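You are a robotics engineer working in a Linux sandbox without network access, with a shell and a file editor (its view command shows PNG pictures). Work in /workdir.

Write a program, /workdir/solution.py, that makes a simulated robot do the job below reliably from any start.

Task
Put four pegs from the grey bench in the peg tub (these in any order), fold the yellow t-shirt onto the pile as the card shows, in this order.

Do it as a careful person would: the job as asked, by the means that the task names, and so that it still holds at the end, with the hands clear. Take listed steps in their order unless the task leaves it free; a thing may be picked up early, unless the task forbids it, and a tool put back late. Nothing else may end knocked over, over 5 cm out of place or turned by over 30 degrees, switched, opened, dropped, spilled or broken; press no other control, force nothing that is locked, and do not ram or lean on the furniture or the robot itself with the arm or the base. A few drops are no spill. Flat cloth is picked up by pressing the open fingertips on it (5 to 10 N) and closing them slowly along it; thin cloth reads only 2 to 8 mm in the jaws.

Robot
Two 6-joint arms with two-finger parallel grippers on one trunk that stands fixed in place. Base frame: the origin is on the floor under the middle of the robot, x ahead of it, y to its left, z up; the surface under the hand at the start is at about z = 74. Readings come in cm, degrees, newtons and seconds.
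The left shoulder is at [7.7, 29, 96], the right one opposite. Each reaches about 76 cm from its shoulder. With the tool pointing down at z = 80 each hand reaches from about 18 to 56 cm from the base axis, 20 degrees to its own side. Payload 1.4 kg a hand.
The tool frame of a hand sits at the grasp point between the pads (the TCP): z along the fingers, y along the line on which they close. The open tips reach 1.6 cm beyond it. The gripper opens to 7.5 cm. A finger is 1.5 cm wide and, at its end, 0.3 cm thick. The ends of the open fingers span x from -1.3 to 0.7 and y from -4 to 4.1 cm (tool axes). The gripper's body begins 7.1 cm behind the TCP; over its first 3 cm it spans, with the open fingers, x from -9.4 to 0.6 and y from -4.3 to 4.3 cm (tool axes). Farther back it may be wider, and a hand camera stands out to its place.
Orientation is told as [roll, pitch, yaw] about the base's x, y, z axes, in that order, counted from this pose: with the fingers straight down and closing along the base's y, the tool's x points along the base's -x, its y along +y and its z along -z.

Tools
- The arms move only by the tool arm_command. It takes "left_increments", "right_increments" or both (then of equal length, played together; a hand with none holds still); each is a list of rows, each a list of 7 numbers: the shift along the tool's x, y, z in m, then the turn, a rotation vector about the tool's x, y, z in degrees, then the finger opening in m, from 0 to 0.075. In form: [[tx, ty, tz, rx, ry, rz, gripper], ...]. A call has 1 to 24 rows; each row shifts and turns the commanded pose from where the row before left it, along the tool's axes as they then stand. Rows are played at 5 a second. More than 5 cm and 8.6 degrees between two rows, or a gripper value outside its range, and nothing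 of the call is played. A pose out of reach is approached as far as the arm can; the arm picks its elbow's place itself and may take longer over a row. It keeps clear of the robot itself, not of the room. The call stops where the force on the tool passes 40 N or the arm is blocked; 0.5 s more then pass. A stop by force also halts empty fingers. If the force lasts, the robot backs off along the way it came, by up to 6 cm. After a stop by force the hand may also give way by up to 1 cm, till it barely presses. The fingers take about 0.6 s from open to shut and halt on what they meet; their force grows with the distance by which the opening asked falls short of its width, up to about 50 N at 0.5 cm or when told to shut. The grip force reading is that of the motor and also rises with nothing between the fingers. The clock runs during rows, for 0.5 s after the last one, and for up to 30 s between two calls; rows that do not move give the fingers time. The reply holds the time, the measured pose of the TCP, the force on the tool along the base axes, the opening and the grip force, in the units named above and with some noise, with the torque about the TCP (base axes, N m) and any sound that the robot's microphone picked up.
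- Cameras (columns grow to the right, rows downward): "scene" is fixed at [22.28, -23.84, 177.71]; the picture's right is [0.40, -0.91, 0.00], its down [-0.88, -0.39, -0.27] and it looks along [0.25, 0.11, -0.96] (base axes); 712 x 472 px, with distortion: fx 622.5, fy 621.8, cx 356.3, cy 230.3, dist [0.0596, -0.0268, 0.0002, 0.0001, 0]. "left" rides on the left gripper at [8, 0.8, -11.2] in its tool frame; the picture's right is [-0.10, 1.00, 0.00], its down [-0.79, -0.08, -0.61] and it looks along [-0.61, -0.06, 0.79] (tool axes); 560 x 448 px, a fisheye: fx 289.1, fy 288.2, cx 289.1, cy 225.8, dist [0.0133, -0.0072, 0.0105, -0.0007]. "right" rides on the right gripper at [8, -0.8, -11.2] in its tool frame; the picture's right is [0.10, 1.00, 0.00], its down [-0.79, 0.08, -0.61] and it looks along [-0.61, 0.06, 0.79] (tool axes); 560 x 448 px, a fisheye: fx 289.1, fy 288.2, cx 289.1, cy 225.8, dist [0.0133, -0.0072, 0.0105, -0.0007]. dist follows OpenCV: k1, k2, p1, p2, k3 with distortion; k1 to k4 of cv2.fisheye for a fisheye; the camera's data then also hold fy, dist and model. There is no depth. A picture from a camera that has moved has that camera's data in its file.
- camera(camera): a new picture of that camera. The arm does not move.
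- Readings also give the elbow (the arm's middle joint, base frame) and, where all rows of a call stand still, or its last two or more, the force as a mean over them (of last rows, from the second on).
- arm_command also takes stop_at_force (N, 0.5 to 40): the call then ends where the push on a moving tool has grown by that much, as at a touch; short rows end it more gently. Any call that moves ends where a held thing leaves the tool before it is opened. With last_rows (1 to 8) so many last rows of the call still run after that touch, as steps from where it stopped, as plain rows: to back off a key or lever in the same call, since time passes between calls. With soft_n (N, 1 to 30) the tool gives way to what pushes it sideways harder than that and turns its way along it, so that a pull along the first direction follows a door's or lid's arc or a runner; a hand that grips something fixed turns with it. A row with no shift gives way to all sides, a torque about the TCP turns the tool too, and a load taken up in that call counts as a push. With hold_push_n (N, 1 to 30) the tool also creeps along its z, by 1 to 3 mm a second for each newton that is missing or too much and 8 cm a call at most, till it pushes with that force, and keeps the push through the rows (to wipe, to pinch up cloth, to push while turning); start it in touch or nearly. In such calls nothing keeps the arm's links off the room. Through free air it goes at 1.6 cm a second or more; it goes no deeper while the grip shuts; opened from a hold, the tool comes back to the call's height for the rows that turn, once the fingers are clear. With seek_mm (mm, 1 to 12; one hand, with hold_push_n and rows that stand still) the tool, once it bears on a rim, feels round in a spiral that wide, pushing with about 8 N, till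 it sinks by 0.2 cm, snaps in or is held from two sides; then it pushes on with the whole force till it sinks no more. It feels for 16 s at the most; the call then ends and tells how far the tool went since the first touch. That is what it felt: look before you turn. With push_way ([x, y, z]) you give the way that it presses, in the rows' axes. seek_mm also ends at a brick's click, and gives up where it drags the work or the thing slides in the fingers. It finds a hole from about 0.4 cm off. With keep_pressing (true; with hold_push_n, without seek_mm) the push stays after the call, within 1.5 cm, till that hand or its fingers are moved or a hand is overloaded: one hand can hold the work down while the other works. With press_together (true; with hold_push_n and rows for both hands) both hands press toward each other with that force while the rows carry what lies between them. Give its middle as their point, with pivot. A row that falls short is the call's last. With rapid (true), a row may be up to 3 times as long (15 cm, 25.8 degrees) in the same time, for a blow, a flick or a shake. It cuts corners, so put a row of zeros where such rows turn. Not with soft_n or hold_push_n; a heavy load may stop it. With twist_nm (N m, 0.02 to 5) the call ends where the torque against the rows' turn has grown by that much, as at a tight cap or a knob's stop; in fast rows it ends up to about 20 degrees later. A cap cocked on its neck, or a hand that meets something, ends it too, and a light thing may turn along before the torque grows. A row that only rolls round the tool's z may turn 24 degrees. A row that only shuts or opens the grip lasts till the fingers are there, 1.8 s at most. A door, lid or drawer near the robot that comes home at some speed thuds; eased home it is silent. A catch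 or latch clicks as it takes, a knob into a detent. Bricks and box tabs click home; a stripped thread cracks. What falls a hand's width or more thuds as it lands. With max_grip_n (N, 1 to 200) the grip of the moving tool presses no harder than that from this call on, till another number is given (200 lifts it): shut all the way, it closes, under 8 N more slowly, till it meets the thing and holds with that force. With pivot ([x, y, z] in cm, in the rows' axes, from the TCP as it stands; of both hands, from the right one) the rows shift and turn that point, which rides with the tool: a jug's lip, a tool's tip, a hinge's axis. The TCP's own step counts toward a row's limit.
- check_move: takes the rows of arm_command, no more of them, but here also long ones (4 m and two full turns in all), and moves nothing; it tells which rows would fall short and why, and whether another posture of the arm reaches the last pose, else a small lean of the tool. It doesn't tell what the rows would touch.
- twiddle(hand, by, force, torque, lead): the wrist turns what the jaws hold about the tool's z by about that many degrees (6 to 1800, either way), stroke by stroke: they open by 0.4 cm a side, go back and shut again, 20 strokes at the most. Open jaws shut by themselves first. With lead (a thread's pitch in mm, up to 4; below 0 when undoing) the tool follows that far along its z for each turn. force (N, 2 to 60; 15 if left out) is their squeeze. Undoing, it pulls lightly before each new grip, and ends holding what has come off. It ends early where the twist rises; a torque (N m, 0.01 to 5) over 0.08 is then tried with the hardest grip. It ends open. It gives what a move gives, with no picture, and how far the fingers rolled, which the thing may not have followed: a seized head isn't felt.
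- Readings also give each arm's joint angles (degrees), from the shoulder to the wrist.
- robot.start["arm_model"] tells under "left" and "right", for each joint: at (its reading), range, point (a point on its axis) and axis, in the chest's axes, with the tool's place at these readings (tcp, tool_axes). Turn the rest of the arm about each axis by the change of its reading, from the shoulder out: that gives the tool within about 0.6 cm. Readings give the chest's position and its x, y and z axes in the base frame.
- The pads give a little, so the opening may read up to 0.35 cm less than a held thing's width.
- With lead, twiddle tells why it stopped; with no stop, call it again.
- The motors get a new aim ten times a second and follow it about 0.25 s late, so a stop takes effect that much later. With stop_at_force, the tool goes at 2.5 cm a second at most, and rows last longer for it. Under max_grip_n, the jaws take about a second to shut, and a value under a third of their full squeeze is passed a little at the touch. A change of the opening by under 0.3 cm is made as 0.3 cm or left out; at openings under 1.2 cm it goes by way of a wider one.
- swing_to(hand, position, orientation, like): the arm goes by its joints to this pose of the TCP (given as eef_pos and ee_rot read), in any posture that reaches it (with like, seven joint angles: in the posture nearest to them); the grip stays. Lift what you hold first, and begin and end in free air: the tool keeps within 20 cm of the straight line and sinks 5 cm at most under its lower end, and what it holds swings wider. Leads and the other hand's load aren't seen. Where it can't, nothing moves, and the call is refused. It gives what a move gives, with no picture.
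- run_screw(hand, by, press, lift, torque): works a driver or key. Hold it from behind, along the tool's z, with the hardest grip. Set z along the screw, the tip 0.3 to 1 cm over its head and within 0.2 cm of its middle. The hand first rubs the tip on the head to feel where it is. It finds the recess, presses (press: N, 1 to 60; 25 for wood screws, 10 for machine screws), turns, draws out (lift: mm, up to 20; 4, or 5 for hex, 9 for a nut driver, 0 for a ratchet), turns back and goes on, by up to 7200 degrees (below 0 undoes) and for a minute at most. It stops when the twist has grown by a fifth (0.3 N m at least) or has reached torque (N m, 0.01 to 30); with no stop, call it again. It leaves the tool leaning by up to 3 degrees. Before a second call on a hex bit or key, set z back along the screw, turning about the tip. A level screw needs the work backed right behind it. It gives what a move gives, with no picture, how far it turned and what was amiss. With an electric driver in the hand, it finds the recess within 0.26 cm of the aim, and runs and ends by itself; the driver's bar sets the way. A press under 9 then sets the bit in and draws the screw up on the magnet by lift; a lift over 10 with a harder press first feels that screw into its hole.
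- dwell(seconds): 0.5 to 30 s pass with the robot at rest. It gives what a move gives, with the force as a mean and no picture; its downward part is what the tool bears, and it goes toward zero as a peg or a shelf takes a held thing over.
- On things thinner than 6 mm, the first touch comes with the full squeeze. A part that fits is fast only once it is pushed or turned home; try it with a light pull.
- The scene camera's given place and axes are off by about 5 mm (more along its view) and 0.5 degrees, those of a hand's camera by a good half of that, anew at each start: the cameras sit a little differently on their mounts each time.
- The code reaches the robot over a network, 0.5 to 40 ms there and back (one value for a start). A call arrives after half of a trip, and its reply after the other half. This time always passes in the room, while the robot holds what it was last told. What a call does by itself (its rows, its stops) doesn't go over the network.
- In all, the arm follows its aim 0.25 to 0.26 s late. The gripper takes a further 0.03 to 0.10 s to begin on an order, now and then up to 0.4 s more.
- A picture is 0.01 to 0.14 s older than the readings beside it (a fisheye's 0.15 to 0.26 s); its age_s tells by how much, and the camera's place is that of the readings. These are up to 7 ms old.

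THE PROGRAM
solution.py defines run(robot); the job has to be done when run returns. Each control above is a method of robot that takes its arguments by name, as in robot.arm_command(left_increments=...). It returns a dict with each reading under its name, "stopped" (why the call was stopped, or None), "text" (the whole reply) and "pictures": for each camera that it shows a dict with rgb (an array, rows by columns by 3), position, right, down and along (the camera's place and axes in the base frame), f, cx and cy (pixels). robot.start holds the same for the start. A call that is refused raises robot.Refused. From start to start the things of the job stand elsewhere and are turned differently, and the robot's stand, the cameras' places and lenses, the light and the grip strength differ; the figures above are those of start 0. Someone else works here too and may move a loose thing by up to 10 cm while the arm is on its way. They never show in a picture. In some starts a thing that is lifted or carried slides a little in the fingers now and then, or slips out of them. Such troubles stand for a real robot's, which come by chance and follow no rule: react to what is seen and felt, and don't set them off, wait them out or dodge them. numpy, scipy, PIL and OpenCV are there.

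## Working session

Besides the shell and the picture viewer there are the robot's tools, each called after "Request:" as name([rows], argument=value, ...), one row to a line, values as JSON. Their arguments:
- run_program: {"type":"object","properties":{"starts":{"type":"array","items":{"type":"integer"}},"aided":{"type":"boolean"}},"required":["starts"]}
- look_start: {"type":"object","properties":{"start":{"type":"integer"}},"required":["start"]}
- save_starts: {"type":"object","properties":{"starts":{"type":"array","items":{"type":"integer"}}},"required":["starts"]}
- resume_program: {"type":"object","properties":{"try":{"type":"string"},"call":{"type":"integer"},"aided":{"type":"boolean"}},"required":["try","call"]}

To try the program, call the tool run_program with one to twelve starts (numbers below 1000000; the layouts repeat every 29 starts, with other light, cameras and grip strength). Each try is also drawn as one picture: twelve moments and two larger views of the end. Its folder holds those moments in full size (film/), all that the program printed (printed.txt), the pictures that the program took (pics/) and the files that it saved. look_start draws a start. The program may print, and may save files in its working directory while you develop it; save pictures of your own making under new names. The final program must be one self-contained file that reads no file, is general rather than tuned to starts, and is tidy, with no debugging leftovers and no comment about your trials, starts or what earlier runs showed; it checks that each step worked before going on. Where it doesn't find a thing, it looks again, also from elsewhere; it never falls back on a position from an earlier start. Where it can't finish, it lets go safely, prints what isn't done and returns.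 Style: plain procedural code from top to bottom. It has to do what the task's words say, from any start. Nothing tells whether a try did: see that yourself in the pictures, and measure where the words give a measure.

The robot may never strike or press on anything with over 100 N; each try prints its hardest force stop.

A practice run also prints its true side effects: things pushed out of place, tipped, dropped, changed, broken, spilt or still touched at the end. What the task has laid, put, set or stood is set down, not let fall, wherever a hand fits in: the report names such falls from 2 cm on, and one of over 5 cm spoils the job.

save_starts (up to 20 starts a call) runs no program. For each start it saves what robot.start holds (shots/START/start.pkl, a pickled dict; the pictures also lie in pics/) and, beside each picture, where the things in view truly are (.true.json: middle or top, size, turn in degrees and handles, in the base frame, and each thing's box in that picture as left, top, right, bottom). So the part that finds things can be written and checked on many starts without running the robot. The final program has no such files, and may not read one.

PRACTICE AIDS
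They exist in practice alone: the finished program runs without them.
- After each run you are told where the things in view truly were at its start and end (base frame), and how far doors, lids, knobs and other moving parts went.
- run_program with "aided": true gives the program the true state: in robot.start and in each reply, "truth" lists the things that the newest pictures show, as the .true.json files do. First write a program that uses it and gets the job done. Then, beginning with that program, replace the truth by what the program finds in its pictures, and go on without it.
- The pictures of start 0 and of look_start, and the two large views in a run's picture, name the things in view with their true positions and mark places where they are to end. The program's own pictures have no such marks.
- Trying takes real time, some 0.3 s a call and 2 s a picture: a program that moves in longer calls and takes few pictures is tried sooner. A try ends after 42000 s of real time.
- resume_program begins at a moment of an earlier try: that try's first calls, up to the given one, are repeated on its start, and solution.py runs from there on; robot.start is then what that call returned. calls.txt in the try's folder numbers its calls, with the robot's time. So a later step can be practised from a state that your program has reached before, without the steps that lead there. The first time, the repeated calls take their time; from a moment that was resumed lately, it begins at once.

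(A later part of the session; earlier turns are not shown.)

View /workdir/tmp/s.png

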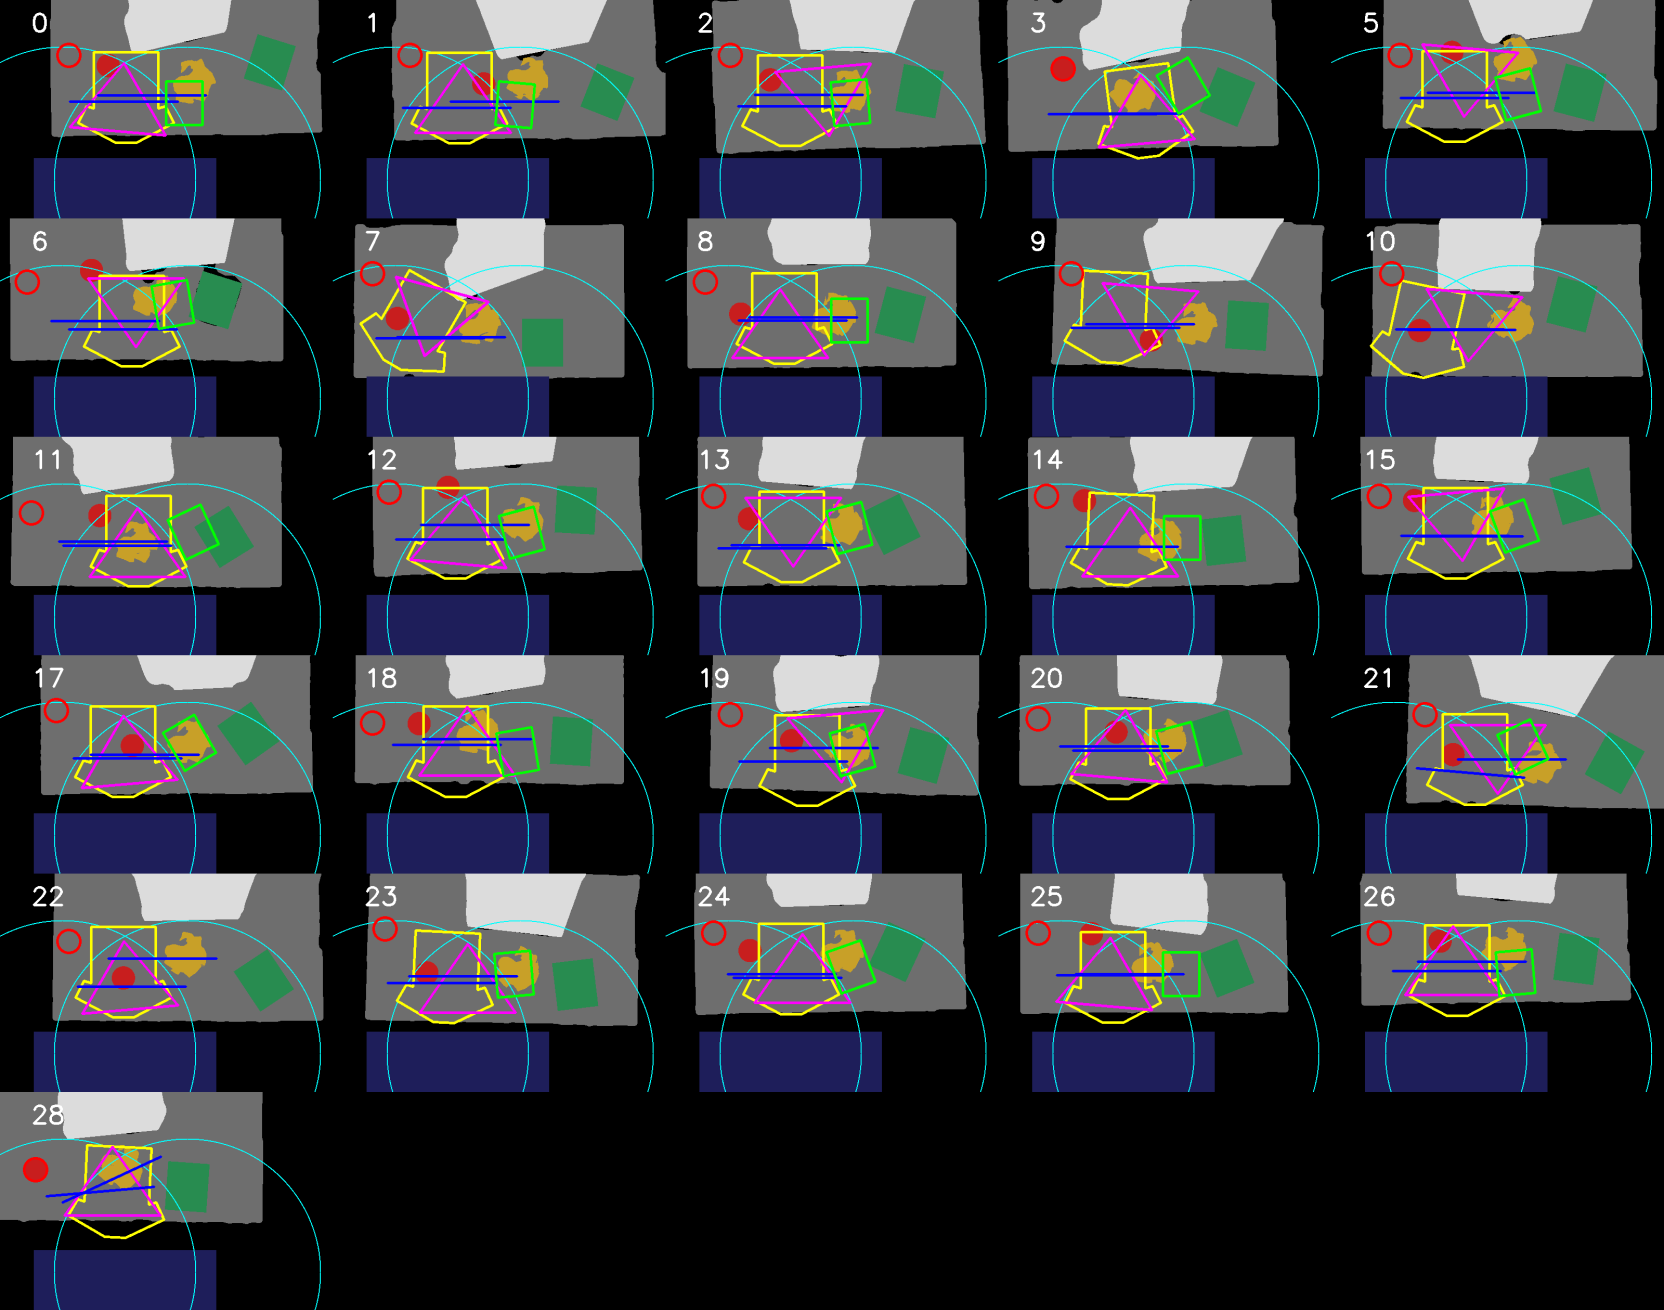

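```bash
cd /workdir; ls; ls src dev; wc -l src/*; cat dev/mk.sh
```

```text
dev
pics
runs
shots
solution.py
src
start0
tmp
dev:
an10.py
an10b.py
big.py
c5.py
cal1.py
cal2.py
cal3.py
cal4.py
card.py
cl.py
close.py
dry.py
e1.py
e2.py
e3.py
e4.py
ed.py
fake.py
g1.py
g2.py
g3.py
g4.py
g5.py
hooks.py
hooks2.py
k1.py
lay.py
lib.py
lib2.py
maps.py
mk.sh
mos.py
off.py
r1.py
r2.py
s0.py
s1.py
sheet.py
sheet2.py
t1.py
t10.py
t11.py
t12.py
t13.py
t14.py
t15.py
t16.py
t17.py
t18.py
t19.py
t2.py
t20.py
t21.py
t3.py
t4.py
t5.py
t6.py
t7.py
t8.py
t9.py
tk.py
tops.py
tr.py
u1.py
u10.py
u2.py
u3.py
u4.py
u5.py
u6.py
u7.py
u8.py
u9.py
util.py
v1.py
x1.py
x2.py
x3.py
x4.py
x5.py
y1.py
y2.py
y3.py
y4.py

src:
a_core.py
b_sight.py
c_bench.py
d_pegs.py
e_cloth.py
f_fold.py
g_pile.py
  438 src/a_core.py
  258 src/b_sight.py
  120 src/c_bench.py
  209 src/d_pegs.py
  507 src/e_cloth.py
  159 src/f_fold.py
  217 src/g_pile.py
 1908 total
#!/bin/bash
# mk.sh [extra dev files...] : src/*.py + hooks + extras -> solution.py
cd /workdir; cat src/*.py dev/hooks.py $(for e in "$@"; do echo dev/$e.py; done) > solution.py; python3 -c "import ast;ast.parse(open('solution.py').read())"; date
```

```bash
cd /workdir; cat src/a_core.py
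```

```text
"""Put four pegs in the tub, then fold the yellow t-shirt onto the pile as the card shows.

Lengths are in cm and angles in degrees, in the base frame. Arm postures are six joint angles.
"""
import itertools

import cv2
import numpy as np
from scipy import ndimage, optimize
from scipy.spatial.transform import Rotation

HANDS = ("left", "right")
OTHER = {"left": "right", "right": "left"}
BASE = {"left": np.array([6.0, 30.0, 96.0]), "right": np.array([6.0, -30.0, 96.0])}
PLATE = np.array([16.7, 44.0, 86.0])
JOINT_LOW = np.array([-140.0, -80.0, 18.0, -85.0, 8.0, -115.0])
JOINT_HIGH = np.array([140.0, 112.0, 170.0, 85.0, 172.0, 115.0])
TUCKED = np.array([0.0, 92.0, 76.0, 90.0, 0.0])
ALL_ROUND = np.arange(-180, 180, 5.0)
UP = np.array([0.0, 0.0, 1.0])
DOWN = np.diag([-1.0, 1.0, -1.0])
BENCH = 74.0
PEG_SEEN = BENCH + 1.0
TUB_HEIGHT = 4.5
TUB_RADIUS = 5.6
TUB_SEEN = BENCH + 3.6
PILE_SEEN = BENCH + 3.5
CARD_SLOPE = 2.7
PEGS = 4
PEG_OPENING = 3.6
LENGTH, BREADTH = 43.5, 30.6
PINCH = 3.5
PRESS = 0.65
HEM_SPAN = 26.0
HEM_SHIFT = 37.0
STRIP = 16.6
DRAG_PRESS = 1.0
WIDE = 7.4
FOLD_TRIES = 1

# What the hand hides in the picture of its own camera.
SHUT_FINGERS = np.array([[284, 184], [306, 184], [372, 285], [384, 322], [425, 332], [425, 448], [150, 448],
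                         [150, 332], [200, 322], [214, 285]])
OPEN_FINGERS = np.array([[205, 170], [390, 165], [505, 305], [480, 448], [110, 448], [95, 315]])

# Top views of the bench are images on this grid: rows run toward the robot, columns to its right.
CELL = 0.25
GRID_X, GRID_Y = np.meshgrid(np.arange(100, -25, -CELL), np.arange(75, -100, -CELL), indexing="ij")
GRID = np.stack([GRID_X, GRID_Y], -1)

# Balls that cover the hand (tool frame) and the arm as they are, and as the robot keeps them off its other arm.
HAND_BALLS = np.array([[-1.5, 2.5, -3], [-1.5, -2.5, -3], [-7.5, 2.5, -9], [-7.5, -2.5, -9], [-1.5, 2.5, -9],
                       [-1.5, -2.5, -9], [8.3, 0, -11.6], [3.5, 0, -12], [-4.45, 0, -13]])
BALL_RADII = np.array([2.0] * 8 + [4.5] * 10)
ZONE_BALLS = np.array([[-1, 4.8, -1.2], [-1, -4.8, -1.2], [-9.6, 6.4, -8.9], [-9.6, -6.4, -8.9], [-0.6, 6.7, -10.4],
                       [-0.6, -6.7, -10.4], [-4.4, 3.6, -17.8], [-4.4, -3.6, -17.8], [8.9, 0, -13], [-8.4, 0, -19.8]])
ZONE_RADII = np.array([1.5, 1.5, 1.6, 1.6, 1.3, 1.3, 3.2, 3.2, 1.9, 4.6, 2.9, 5.7, 4.8, 4.8, 4.8, 9, 6, 5, 5])
ON_ROBOT = 3

state = {}


class Trouble(Exception):
    """A step could not be planned or did not work."""


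# ---------------------------------------------------------------- geometry

def vec(*values):
    return np.array(values, float)


def norm(v):
    return np.linalg.norm(v, axis=-1)


def unit(angle):
    return np.stack([np.cos(np.radians(angle)), np.sin(np.radians(angle))], -1)


def heading(v):
    return np.degrees(np.arctan2(v[..., 1], v[..., 0]))


def wrap(angle, period=360):
    return (angle + period / 2) % period - period / 2


def at(xy, z):
    """Points with these ground positions and heights."""
    xy, z = np.broadcast_arrays(np.asarray(xy, float), np.asarray(z, float)[..., None])
    return np.concatenate([xy, z[..., :1]], -1)


def turned(rotvec):
    rotvec = np.asarray(rotvec, float)
    return Rotation.from_rotvec(rotvec.reshape(-1, 3), degrees=True).as_matrix().reshape(rotvec.shape + (3,))


def placed(shape, origin, angle):
    """A flat shape, its first axis turned to this angle and its origin put there; one for each origin."""
    origin, angle = np.asarray(origin)[..., None, :], np.asarray(angle)[..., None]
    return origin + shape[:, :1] * unit(angle) + shape[:, 1:] * unit(angle + 90)


def cell(xy):
    row = np.clip(np.rint((GRID_X[0, 0] - xy[..., 0]) / CELL), 0, GRID_X.shape[0] - 1)
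    column = np.clip(np.rint((GRID_Y[0, 0] - xy[..., 1]) / CELL), 0, GRID_X.shape[1] - 1)
    return np.nan_to_num(row).astype(int), np.nan_to_num(column).astype(int)


def depth(mask):
    """For each cell, how far it lies inside the mask; below zero outside of it."""
    inside = cv2.distanceTransform(mask.astype(np.uint8), cv2.DIST_L2, 5)
    outside = cv2.distanceTransform((~mask).astype(np.uint8), cv2.DIST_L2, 5)
    return np.clip(np.where(mask, inside - 0.5, 0.5 - outside) * CELL, -200, 200)


def opened(mask, radius):
    return depth(depth(mask) > radius) > -radius


def closed(mask, radius):
    return depth(depth(mask) > -radius) > radius


def patches(mask, least):
    """The connected parts of a mask with at least this area, the largest first."""
    count, labels, stats, _ = cv2.connectedComponentsWithStats(mask.astype(np.uint8))
    order = sorted(range(1, count), key=lambda k: -stats[k, 4])
    return [labels == k for k in order if stats[k, 4] * CELL ** 2 >= least]


# ---------------------------------------------------------------- the arms

def tool(yaw, tilt=0.0, toward=None):
    """Tool axes: fingers down, turned by yaw, then tilted so that they point toward that heading."""
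    yaw, tilt, toward = np.broadcast_arrays(yaw, tilt, yaw if toward is None else toward)
    return turned(at(unit(toward - 90.0), 0) * tilt[..., None]) @ turned(UP * yaw[..., None]) @ DOWN


def bearing(hand, xy):
    return heading(np.asarray(xy)[..., :2] - BASE[hand][:2])


def chain(hand, joints):
    """TCP, tool axes and the places of shoulder, elbow, wrist and last joint."""
    base, shoulder, elbow, pitch, swing, roll = np.moveaxis(np.radians(joints), -1, 0)[..., None]
    out = np.concatenate([np.cos(base), np.sin(base), 0 * base], -1)
    side = np.cross(UP, out)
    upper, fore, link = (out * np.sin(t) + UP * np.cos(t)
                         for t in (shoulder, shoulder + elbow - 0.2402, shoulder + elbow + pitch))
    places = [BASE[hand] + 2 * out]
    for length, way in ((26.4, upper), (25.22, fore), (7.41, link)):
        places.append(places[-1] + length * way)
    z = link * np.sin(swing) + side * np.cos(swing)
    x = np.cross(side, link)
    x = x * np.cos(roll) + np.cross(z, x) * np.sin(roll)
    return places[-1] + 16.6 * z + 4.45 * x, np.stack([x, np.cross(z, x), z], -1), places


def pose_of(hand, joints):
    return chain(hand, joints)[:2]


def solve(hand, tcp, axes, limited=True):
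    """The joints that give this pose; NaN where there are none."""
    x, z = axes[..., 0], axes[..., 2]
    last = tcp - 16.6 * z - 4.45 * x - BASE[hand]
    base = heading(last)
    out, side = at(unit(base), 0), at(unit(base + 90), 0)
    pitch = np.arctan2((z * out).sum(-1), z[..., 2]) % (2 * np.pi)
    far = (last * out).sum(-1) - 2 - 7.41 * np.sin(pitch)
    high = last[..., 2] - 7.41 * np.cos(pitch)
    bend = np.arccos(np.clip((far ** 2 + high ** 2 - 26.4 ** 2 - 25.22 ** 2) / (2 * 26.4 * 25.22), -1, 1))
    shoulder = np.arctan2(far, high) - np.arctan2(25.22 * np.sin(bend), 26.4 + 25.22 * np.cos(bend))
    unrolled = np.cross(side, out * np.sin(pitch)[..., None] + UP * np.cos(pitch)[..., None])
    roll = np.arctan2((x * np.cross(z, unrolled)).sum(-1), (x * unrolled).sum(-1))
    swing = np.arccos(np.clip((z * side).sum(-1), -1, 1))
    joints = np.degrees(np.stack([np.radians(base), shoulder, bend + 0.2402, pitch - shoulder - bend - 0.2402,
                                  swing, roll], -1))
    if limited:
        motors = joints - state["offsets"][hand]
        cramped = motors[..., 2] - motors[..., 1] > 175
        joints[((motors < JOINT_LOW) | (motors > JOINT_HIGH)).any(-1) | (bend < 0.2) | cramped] = np.nan
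    return joints


def balls(hand, joints, cover=HAND_BALLS):
    """Middles of the balls that cover a hand and its arm."""
    tcp, axes, (shoulder, elbow, wrist, last) = chain(hand, joints)
    arm = [last, wrist] + [wrist + (elbow - wrist) * k for k in (0.25, 0.5, 0.75, 1)]
    arm += [elbow + (shoulder - elbow) * k for k in (0.33, 0.67, 1)]
    return np.concatenate([tcp[..., None, :] + cover @ np.swapaxes(axes, -1, -2), np.stack(arm, -2)], -2)


def on_plate(points):
    """Whether these places are over the robot's own top plate."""
    return (points[..., 0] < PLATE[0]) & (abs(points[..., 1]) < PLATE[1])


def set_heights(heights):
    """Keep a map of how high things stand, widened for each size of ball."""
    heights = np.where(on_plate(GRID), np.maximum(heights, PLATE[2] + 1.5), heights)
    state["heights"] = {}
    for radius in set(BALL_RADII):
        disc = cv2.getStructuringElement(cv2.MORPH_ELLIPSE, (2 * int(radius / CELL) + 1,) * 2)
        state["heights"][radius] = cv2.dilate(heights.astype(np.float32), disc)


def headroom(hand, joints):
    """How far the hand and arm, but for the fingertips, stay above everything; below zero if out of reach."""
    middles = balls(hand, joints)
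    room = [middles[..., k, 2] - radius - state["heights"][radius][cell(middles[..., k, :])]
            for k, radius in enumerate(BALL_RADII[:-ON_ROBOT])]
    as_read = balls(hand, joints - state["offsets"][hand], ZONE_BALLS)[..., :-ON_ROBOT, :]
    as_read[..., 1] = abs(as_read[..., 1])
    off_plate = (norm(np.maximum(as_read - PLATE, 0)) - ZONE_RADII[:-ON_ROBOT]).min(-1)
    return np.nan_to_num(np.minimum(np.min(room, 0), 4 * (off_plate - 0.7)), nan=-99)


def leeway(hand, joints, other=None):
    """How far the whole hand and arm stay off everything, the other arm included."""
    other = aim_joints(OTHER[hand]) if other is None else other
    tcp = pose_of(hand, joints)[0]
    tips = tcp[..., 2] - 2.6 - state["heights"][4.5][cell(tcp)]
    apart = gap({hand: joints, OTHER[hand]: other}) - 2.5
    return np.nan_to_num(np.min([headroom(hand, joints), tips, apart], 0), nan=-99)


def gap(joints):
    """How far the two arms stay apart, both truly and by their motors' readings."""
    gaps = []
    for read in (0, 1):
        left, right = (balls(hand, joints[hand] - read * state["offsets"][hand], ZONE_BALLS) for hand in HANDS)
        apart = norm(left[..., :, None, :] - right[..., None, :, :]) - ZONE_RADII - ZONE_RADII[:, None]
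        gaps.append(apart.min((-1, -2)) + 2 * (1 - read))
    return np.nan_to_num(np.minimum(*gaps), nan=-99)


def postures(hand, tcp, yaw, margin=0.3):
    """For each point, joints that put the TCP there, as upright and as near to this yaw as they can; else NaN."""
    tilts = np.r_[np.arange(0, 50, 3.0), np.arange(50, 111, 6.0), -8, -16, -24, 10, 20, 30, 40, 50]
    inward = np.arange(len(tilts)) >= len(tilts) - 5
    facing = bearing(hand, tcp)[..., None]
    roll = np.clip(wrap(np.asarray(yaw)[..., None] - facing), -105, 105)
    joints = solve(hand, tcp[..., None, :], tool(facing + roll, tilts, np.where(inward, 180, facing)))
    cost = np.where(headroom(hand, joints) > margin, abs(tilts), np.inf)
    best = np.take_along_axis(joints, cost.argmin(-1)[..., None, None], -2)[..., 0, :]
    return np.where(np.isfinite(cost.min(-1))[..., None], best, np.nan)


def tip_drop(axes, opening):
    """How far the lowest fingertip is under the TCP."""
    x, y, z = np.moveaxis(axes[..., 2, :], -1, 0)
    return np.maximum(0.8 * x, -0.7 * x) + abs(y) * (opening / 2 + 0.2) - 1.6 * z


def choices(*options):
    """Every combination of these options, as one flat array for each."""
    return [grid.ravel().astype(float) for grid in np.meshgrid(*options)]


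def read_pose(hand):
    reply = state["reply"]
    axes = Rotation.from_euler("xyz", reply[hand + "_ee_rot"], degrees=True).as_matrix() @ DOWN
    return vec(*reply[hand + "_eef_pos"]), axes


def read_joints(hand):
    """Where the joints truly are."""
    return solve(hand, *read_pose(hand), limited=False) + state["offsets"][hand]


def aim_joints(hand):
    """Where the joints were last told to be."""
    return solve(hand, *state["aim"][hand], limited=False) + state["offsets"][hand]


def aim_point(hand):
    return pose_of(hand, aim_joints(hand))[0]


def lag(hand):
    """How far the TCP stays off its aim."""
    return pose_of(hand, read_joints(hand))[0] - aim_point(hand)


def width(hand):
    return state["reply"][hand + "_width"]


def holds(hand):
    return width(hand) > 0.1 and state["opening"][hand] == 0


# ---------------------------------------------------------------- moving

def between(ways, shares):
    """Postures at these places along a list of postures, counted in steps of the list."""
    return np.stack([np.interp(shares, np.arange(len(ways)), joint) for joint in np.transpose(ways)], -1)


def paced(ways, step):
    """Rows of postures for each hand that follow its way at an even speed, the hands in step."""
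    count = len(next(iter(ways.values()))) - 1
    shares = np.linspace(0, count, 30 * count + 1)
    effort = np.full(len(shares) - 1, 1e-6)
    for hand, way in ways.items():
        tcp, axes = pose_of(hand, between(way, shares))
        turn = Rotation.from_matrix(np.swapaxes(axes[:-1], 1, 2) @ axes[1:]).magnitude()
        effort = np.max([effort, norm(np.diff(tcp, axis=0)) / step, np.degrees(turn) / 7.9], 0)
    total = np.concatenate([[0], np.cumsum(effort)])
    shares = np.interp(np.linspace(0, total[-1], int(np.ceil(total[-1])) + 1)[1:], total, shares)
    return {hand: between(way, shares) for hand, way in ways.items()}


def move(*legs, step=4.6, opening=None, rest=0, **options):
    """Play legs of {hand: postures to pass}, with the fingers going to this opening, then rest some rows."""
    ways = {hand: [aim_joints(hand)] for hand in legs[0]}
    for leg in legs:
        for hand, rows in paced({h: [ways[h][-1], *leg[h]] for h in leg}, step).items():
            ways[hand] += list(rows)
    rows = {}
    for hand, way in ways.items():
        if opening is not None:
            state["opening"][hand] = opening
        tcp, axes = state["aim"][hand]
        rows[hand] = []
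        for next_tcp, next_axes in zip(*pose_of(hand, np.array(way[1:] + way[-1:] * rest) - state["offsets"][hand])):
            turn = Rotation.from_matrix(axes.T @ next_axes).as_rotvec(degrees=True)
            rows[hand].append(np.r_[(next_tcp - tcp) @ axes / 100, turn, state["opening"][hand] / 100].tolist())
            tcp, axes = next_tcp, next_axes
        state["aim"][hand] = tcp, axes
    for first in range(0, len(rows[hand]), 24):
        state["reply"] = state["robot"].arm_command(
            **{hand + "_increments": rows[hand][first:first + 24] for hand in rows}, **options)
        if state["reply"]["stopped"] or "out of reach" in state["reply"]["text"]:
            log("STOP", state["reply"]["stopped"], [l for l in state["reply"]["text"].split("\n") if "reach" in l])  #dev
            for hand in rows:
                state["aim"][hand] = read_pose(hand)
            raise Trouble(state["reply"]["stopped"] or "a move fell short")


def grip(hands, opening, rest=0, **options):
    move({hand: [aim_joints(hand)] for hand in hands}, opening=opening, rest=rest, **options)


def tilted(hand, tcp, axes):
    """The joints for these poses, with the tool tilted outward as far as it must be; NaN where that does not help."""
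    tilts = turned(at(unit(bearing(hand, tcp) - 90), 0)[..., None, :] * np.arange(0, 60, 2.0)[:, None])
    options = solve(hand, tcp[..., None, :], tilts @ axes[..., None, :, :])
    first = np.isnan(options[..., 0]).argmin(-1)
    return np.take_along_axis(options, first[..., None, None], -2)[..., 0, :]


def raised(hand, joints, rise):
    """The posture that much straight above this one; None if there is none."""
    tcp, axes = pose_of(hand, joints)
    joints = tilted(hand, tcp + UP * rise, axes)
    return None if np.isnan(joints[0]) else joints


def route(hand, start, goal, other):
    """Legs of a way between two postures that is clear of the room and of the other arm; None if there is none."""
    ends = [pose_of(hand, joints)[0] for joints in (start, goal)]
    tucked = [np.r_[joints[0], TUCKED] for joints in (start, goal)]
    best = -np.inf, None
    for height, detour in itertools.product((0, 83, 88, 95), ([], tucked, tucked[:1], tucked[1:])):
        lifts = [raised(hand, joints, max(0, height - tcp[2])) for joints, tcp in zip((start, goal), ends)]
        if any(lift is None for lift in lifts):
            continue
        room = leeway(hand, between([lifts[0], *detour, lifts[1]], np.linspace(0, len(detour) + 1, 60)), other).min()
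        if room > best[0] + 0.3:
            best = room, [lifts[0]], detour + [lifts[1]], [goal]
        if best[0] > 1.5:
            break
    if best[0] < min(0, gap({hand: start, OTHER[hand]: other}) - 2.5) - 0.5:
        return None
    legs = []
    for leg in best[1:]:
        if abs(leg[-1] - start).max() > 0.01 or len(leg) > 1:
            legs.append({hand: leg})
        start = leg[-1]
    return legs or [{hand: [goal]}]


def parked(hand):
    return np.r_[60 if hand == "left" else -75, TUCKED]


def travel(goals, opening=None, rest=0):
    """Take the hands to these postures one after the other, by way of their parking places if need be."""
    aside = [[]] + [[(hand, parked(hand)) for hand in hands] for count in (1, 2)
                    for hands in itertools.permutations(HANDS, count) if not any(map(holds, hands))]
    for first, then in itertools.product(aside, itertools.permutations(goals.items())):
        places, trips = {hand: aim_joints(hand) for hand in HANDS}, []
        for hand, goal in first + list(then):
            trips.append(route(hand, places[hand], goal, places[OTHER[hand]]))
            places[hand] = goal
            if trips[-1] is None:
                break
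        else:
            for legs in trips:
                move(*legs, opening=opening if list(legs[0])[0] in goals else None, rest=rest)
            return
    raise Trouble("there is no clear way for the hands")


def rise(hands, height, opening=None):
    """Lift these hands straight up, as far as they can go."""
    goals = {}
    for hand in hands:
        lifts = (raised(hand, aim_joints(hand), height * share) for share in (1, 0.6, 0.3))
        goals[hand] = [next((lift for lift in lifts if lift is not None), aim_joints(hand))]
    move(goals, opening=opening)


def park(hand):
    """Take a hand out of the way, to its own side."""
    if abs(parked(hand) - aim_joints(hand)).max() > 8:
        travel({hand: parked(hand)})


def wake(robot):
    state.clear()
    state.update(robot=robot, reply=robot.start, offsets={}, skew={}, tint={}, mount={})
    for hand in HANDS:
        state["offsets"][hand], state["skew"][hand], state["tint"][hand] = np.zeros(6), np.zeros(3), np.zeros(3)
        tcp, axes = read_pose(hand)
        picture = robot.start["pictures"][hand]
        state["mount"][hand] = (picture["position"] - tcp) @ axes, axes.T @ frame_of(picture)
    state["aim"] = {hand: read_pose(hand) for hand in HANDS}
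    state["opening"] = {hand: min(width(hand), 7.5) for hand in HANDS}
    far = np.min([norm(GRID - BASE[hand][:2]) for hand in HANDS], 0)
    set_heights(np.clip(BENCH + CARD_SLOPE * np.maximum(far - 54, GRID_X - 58), BENCH + 7, BENCH + 27))
```

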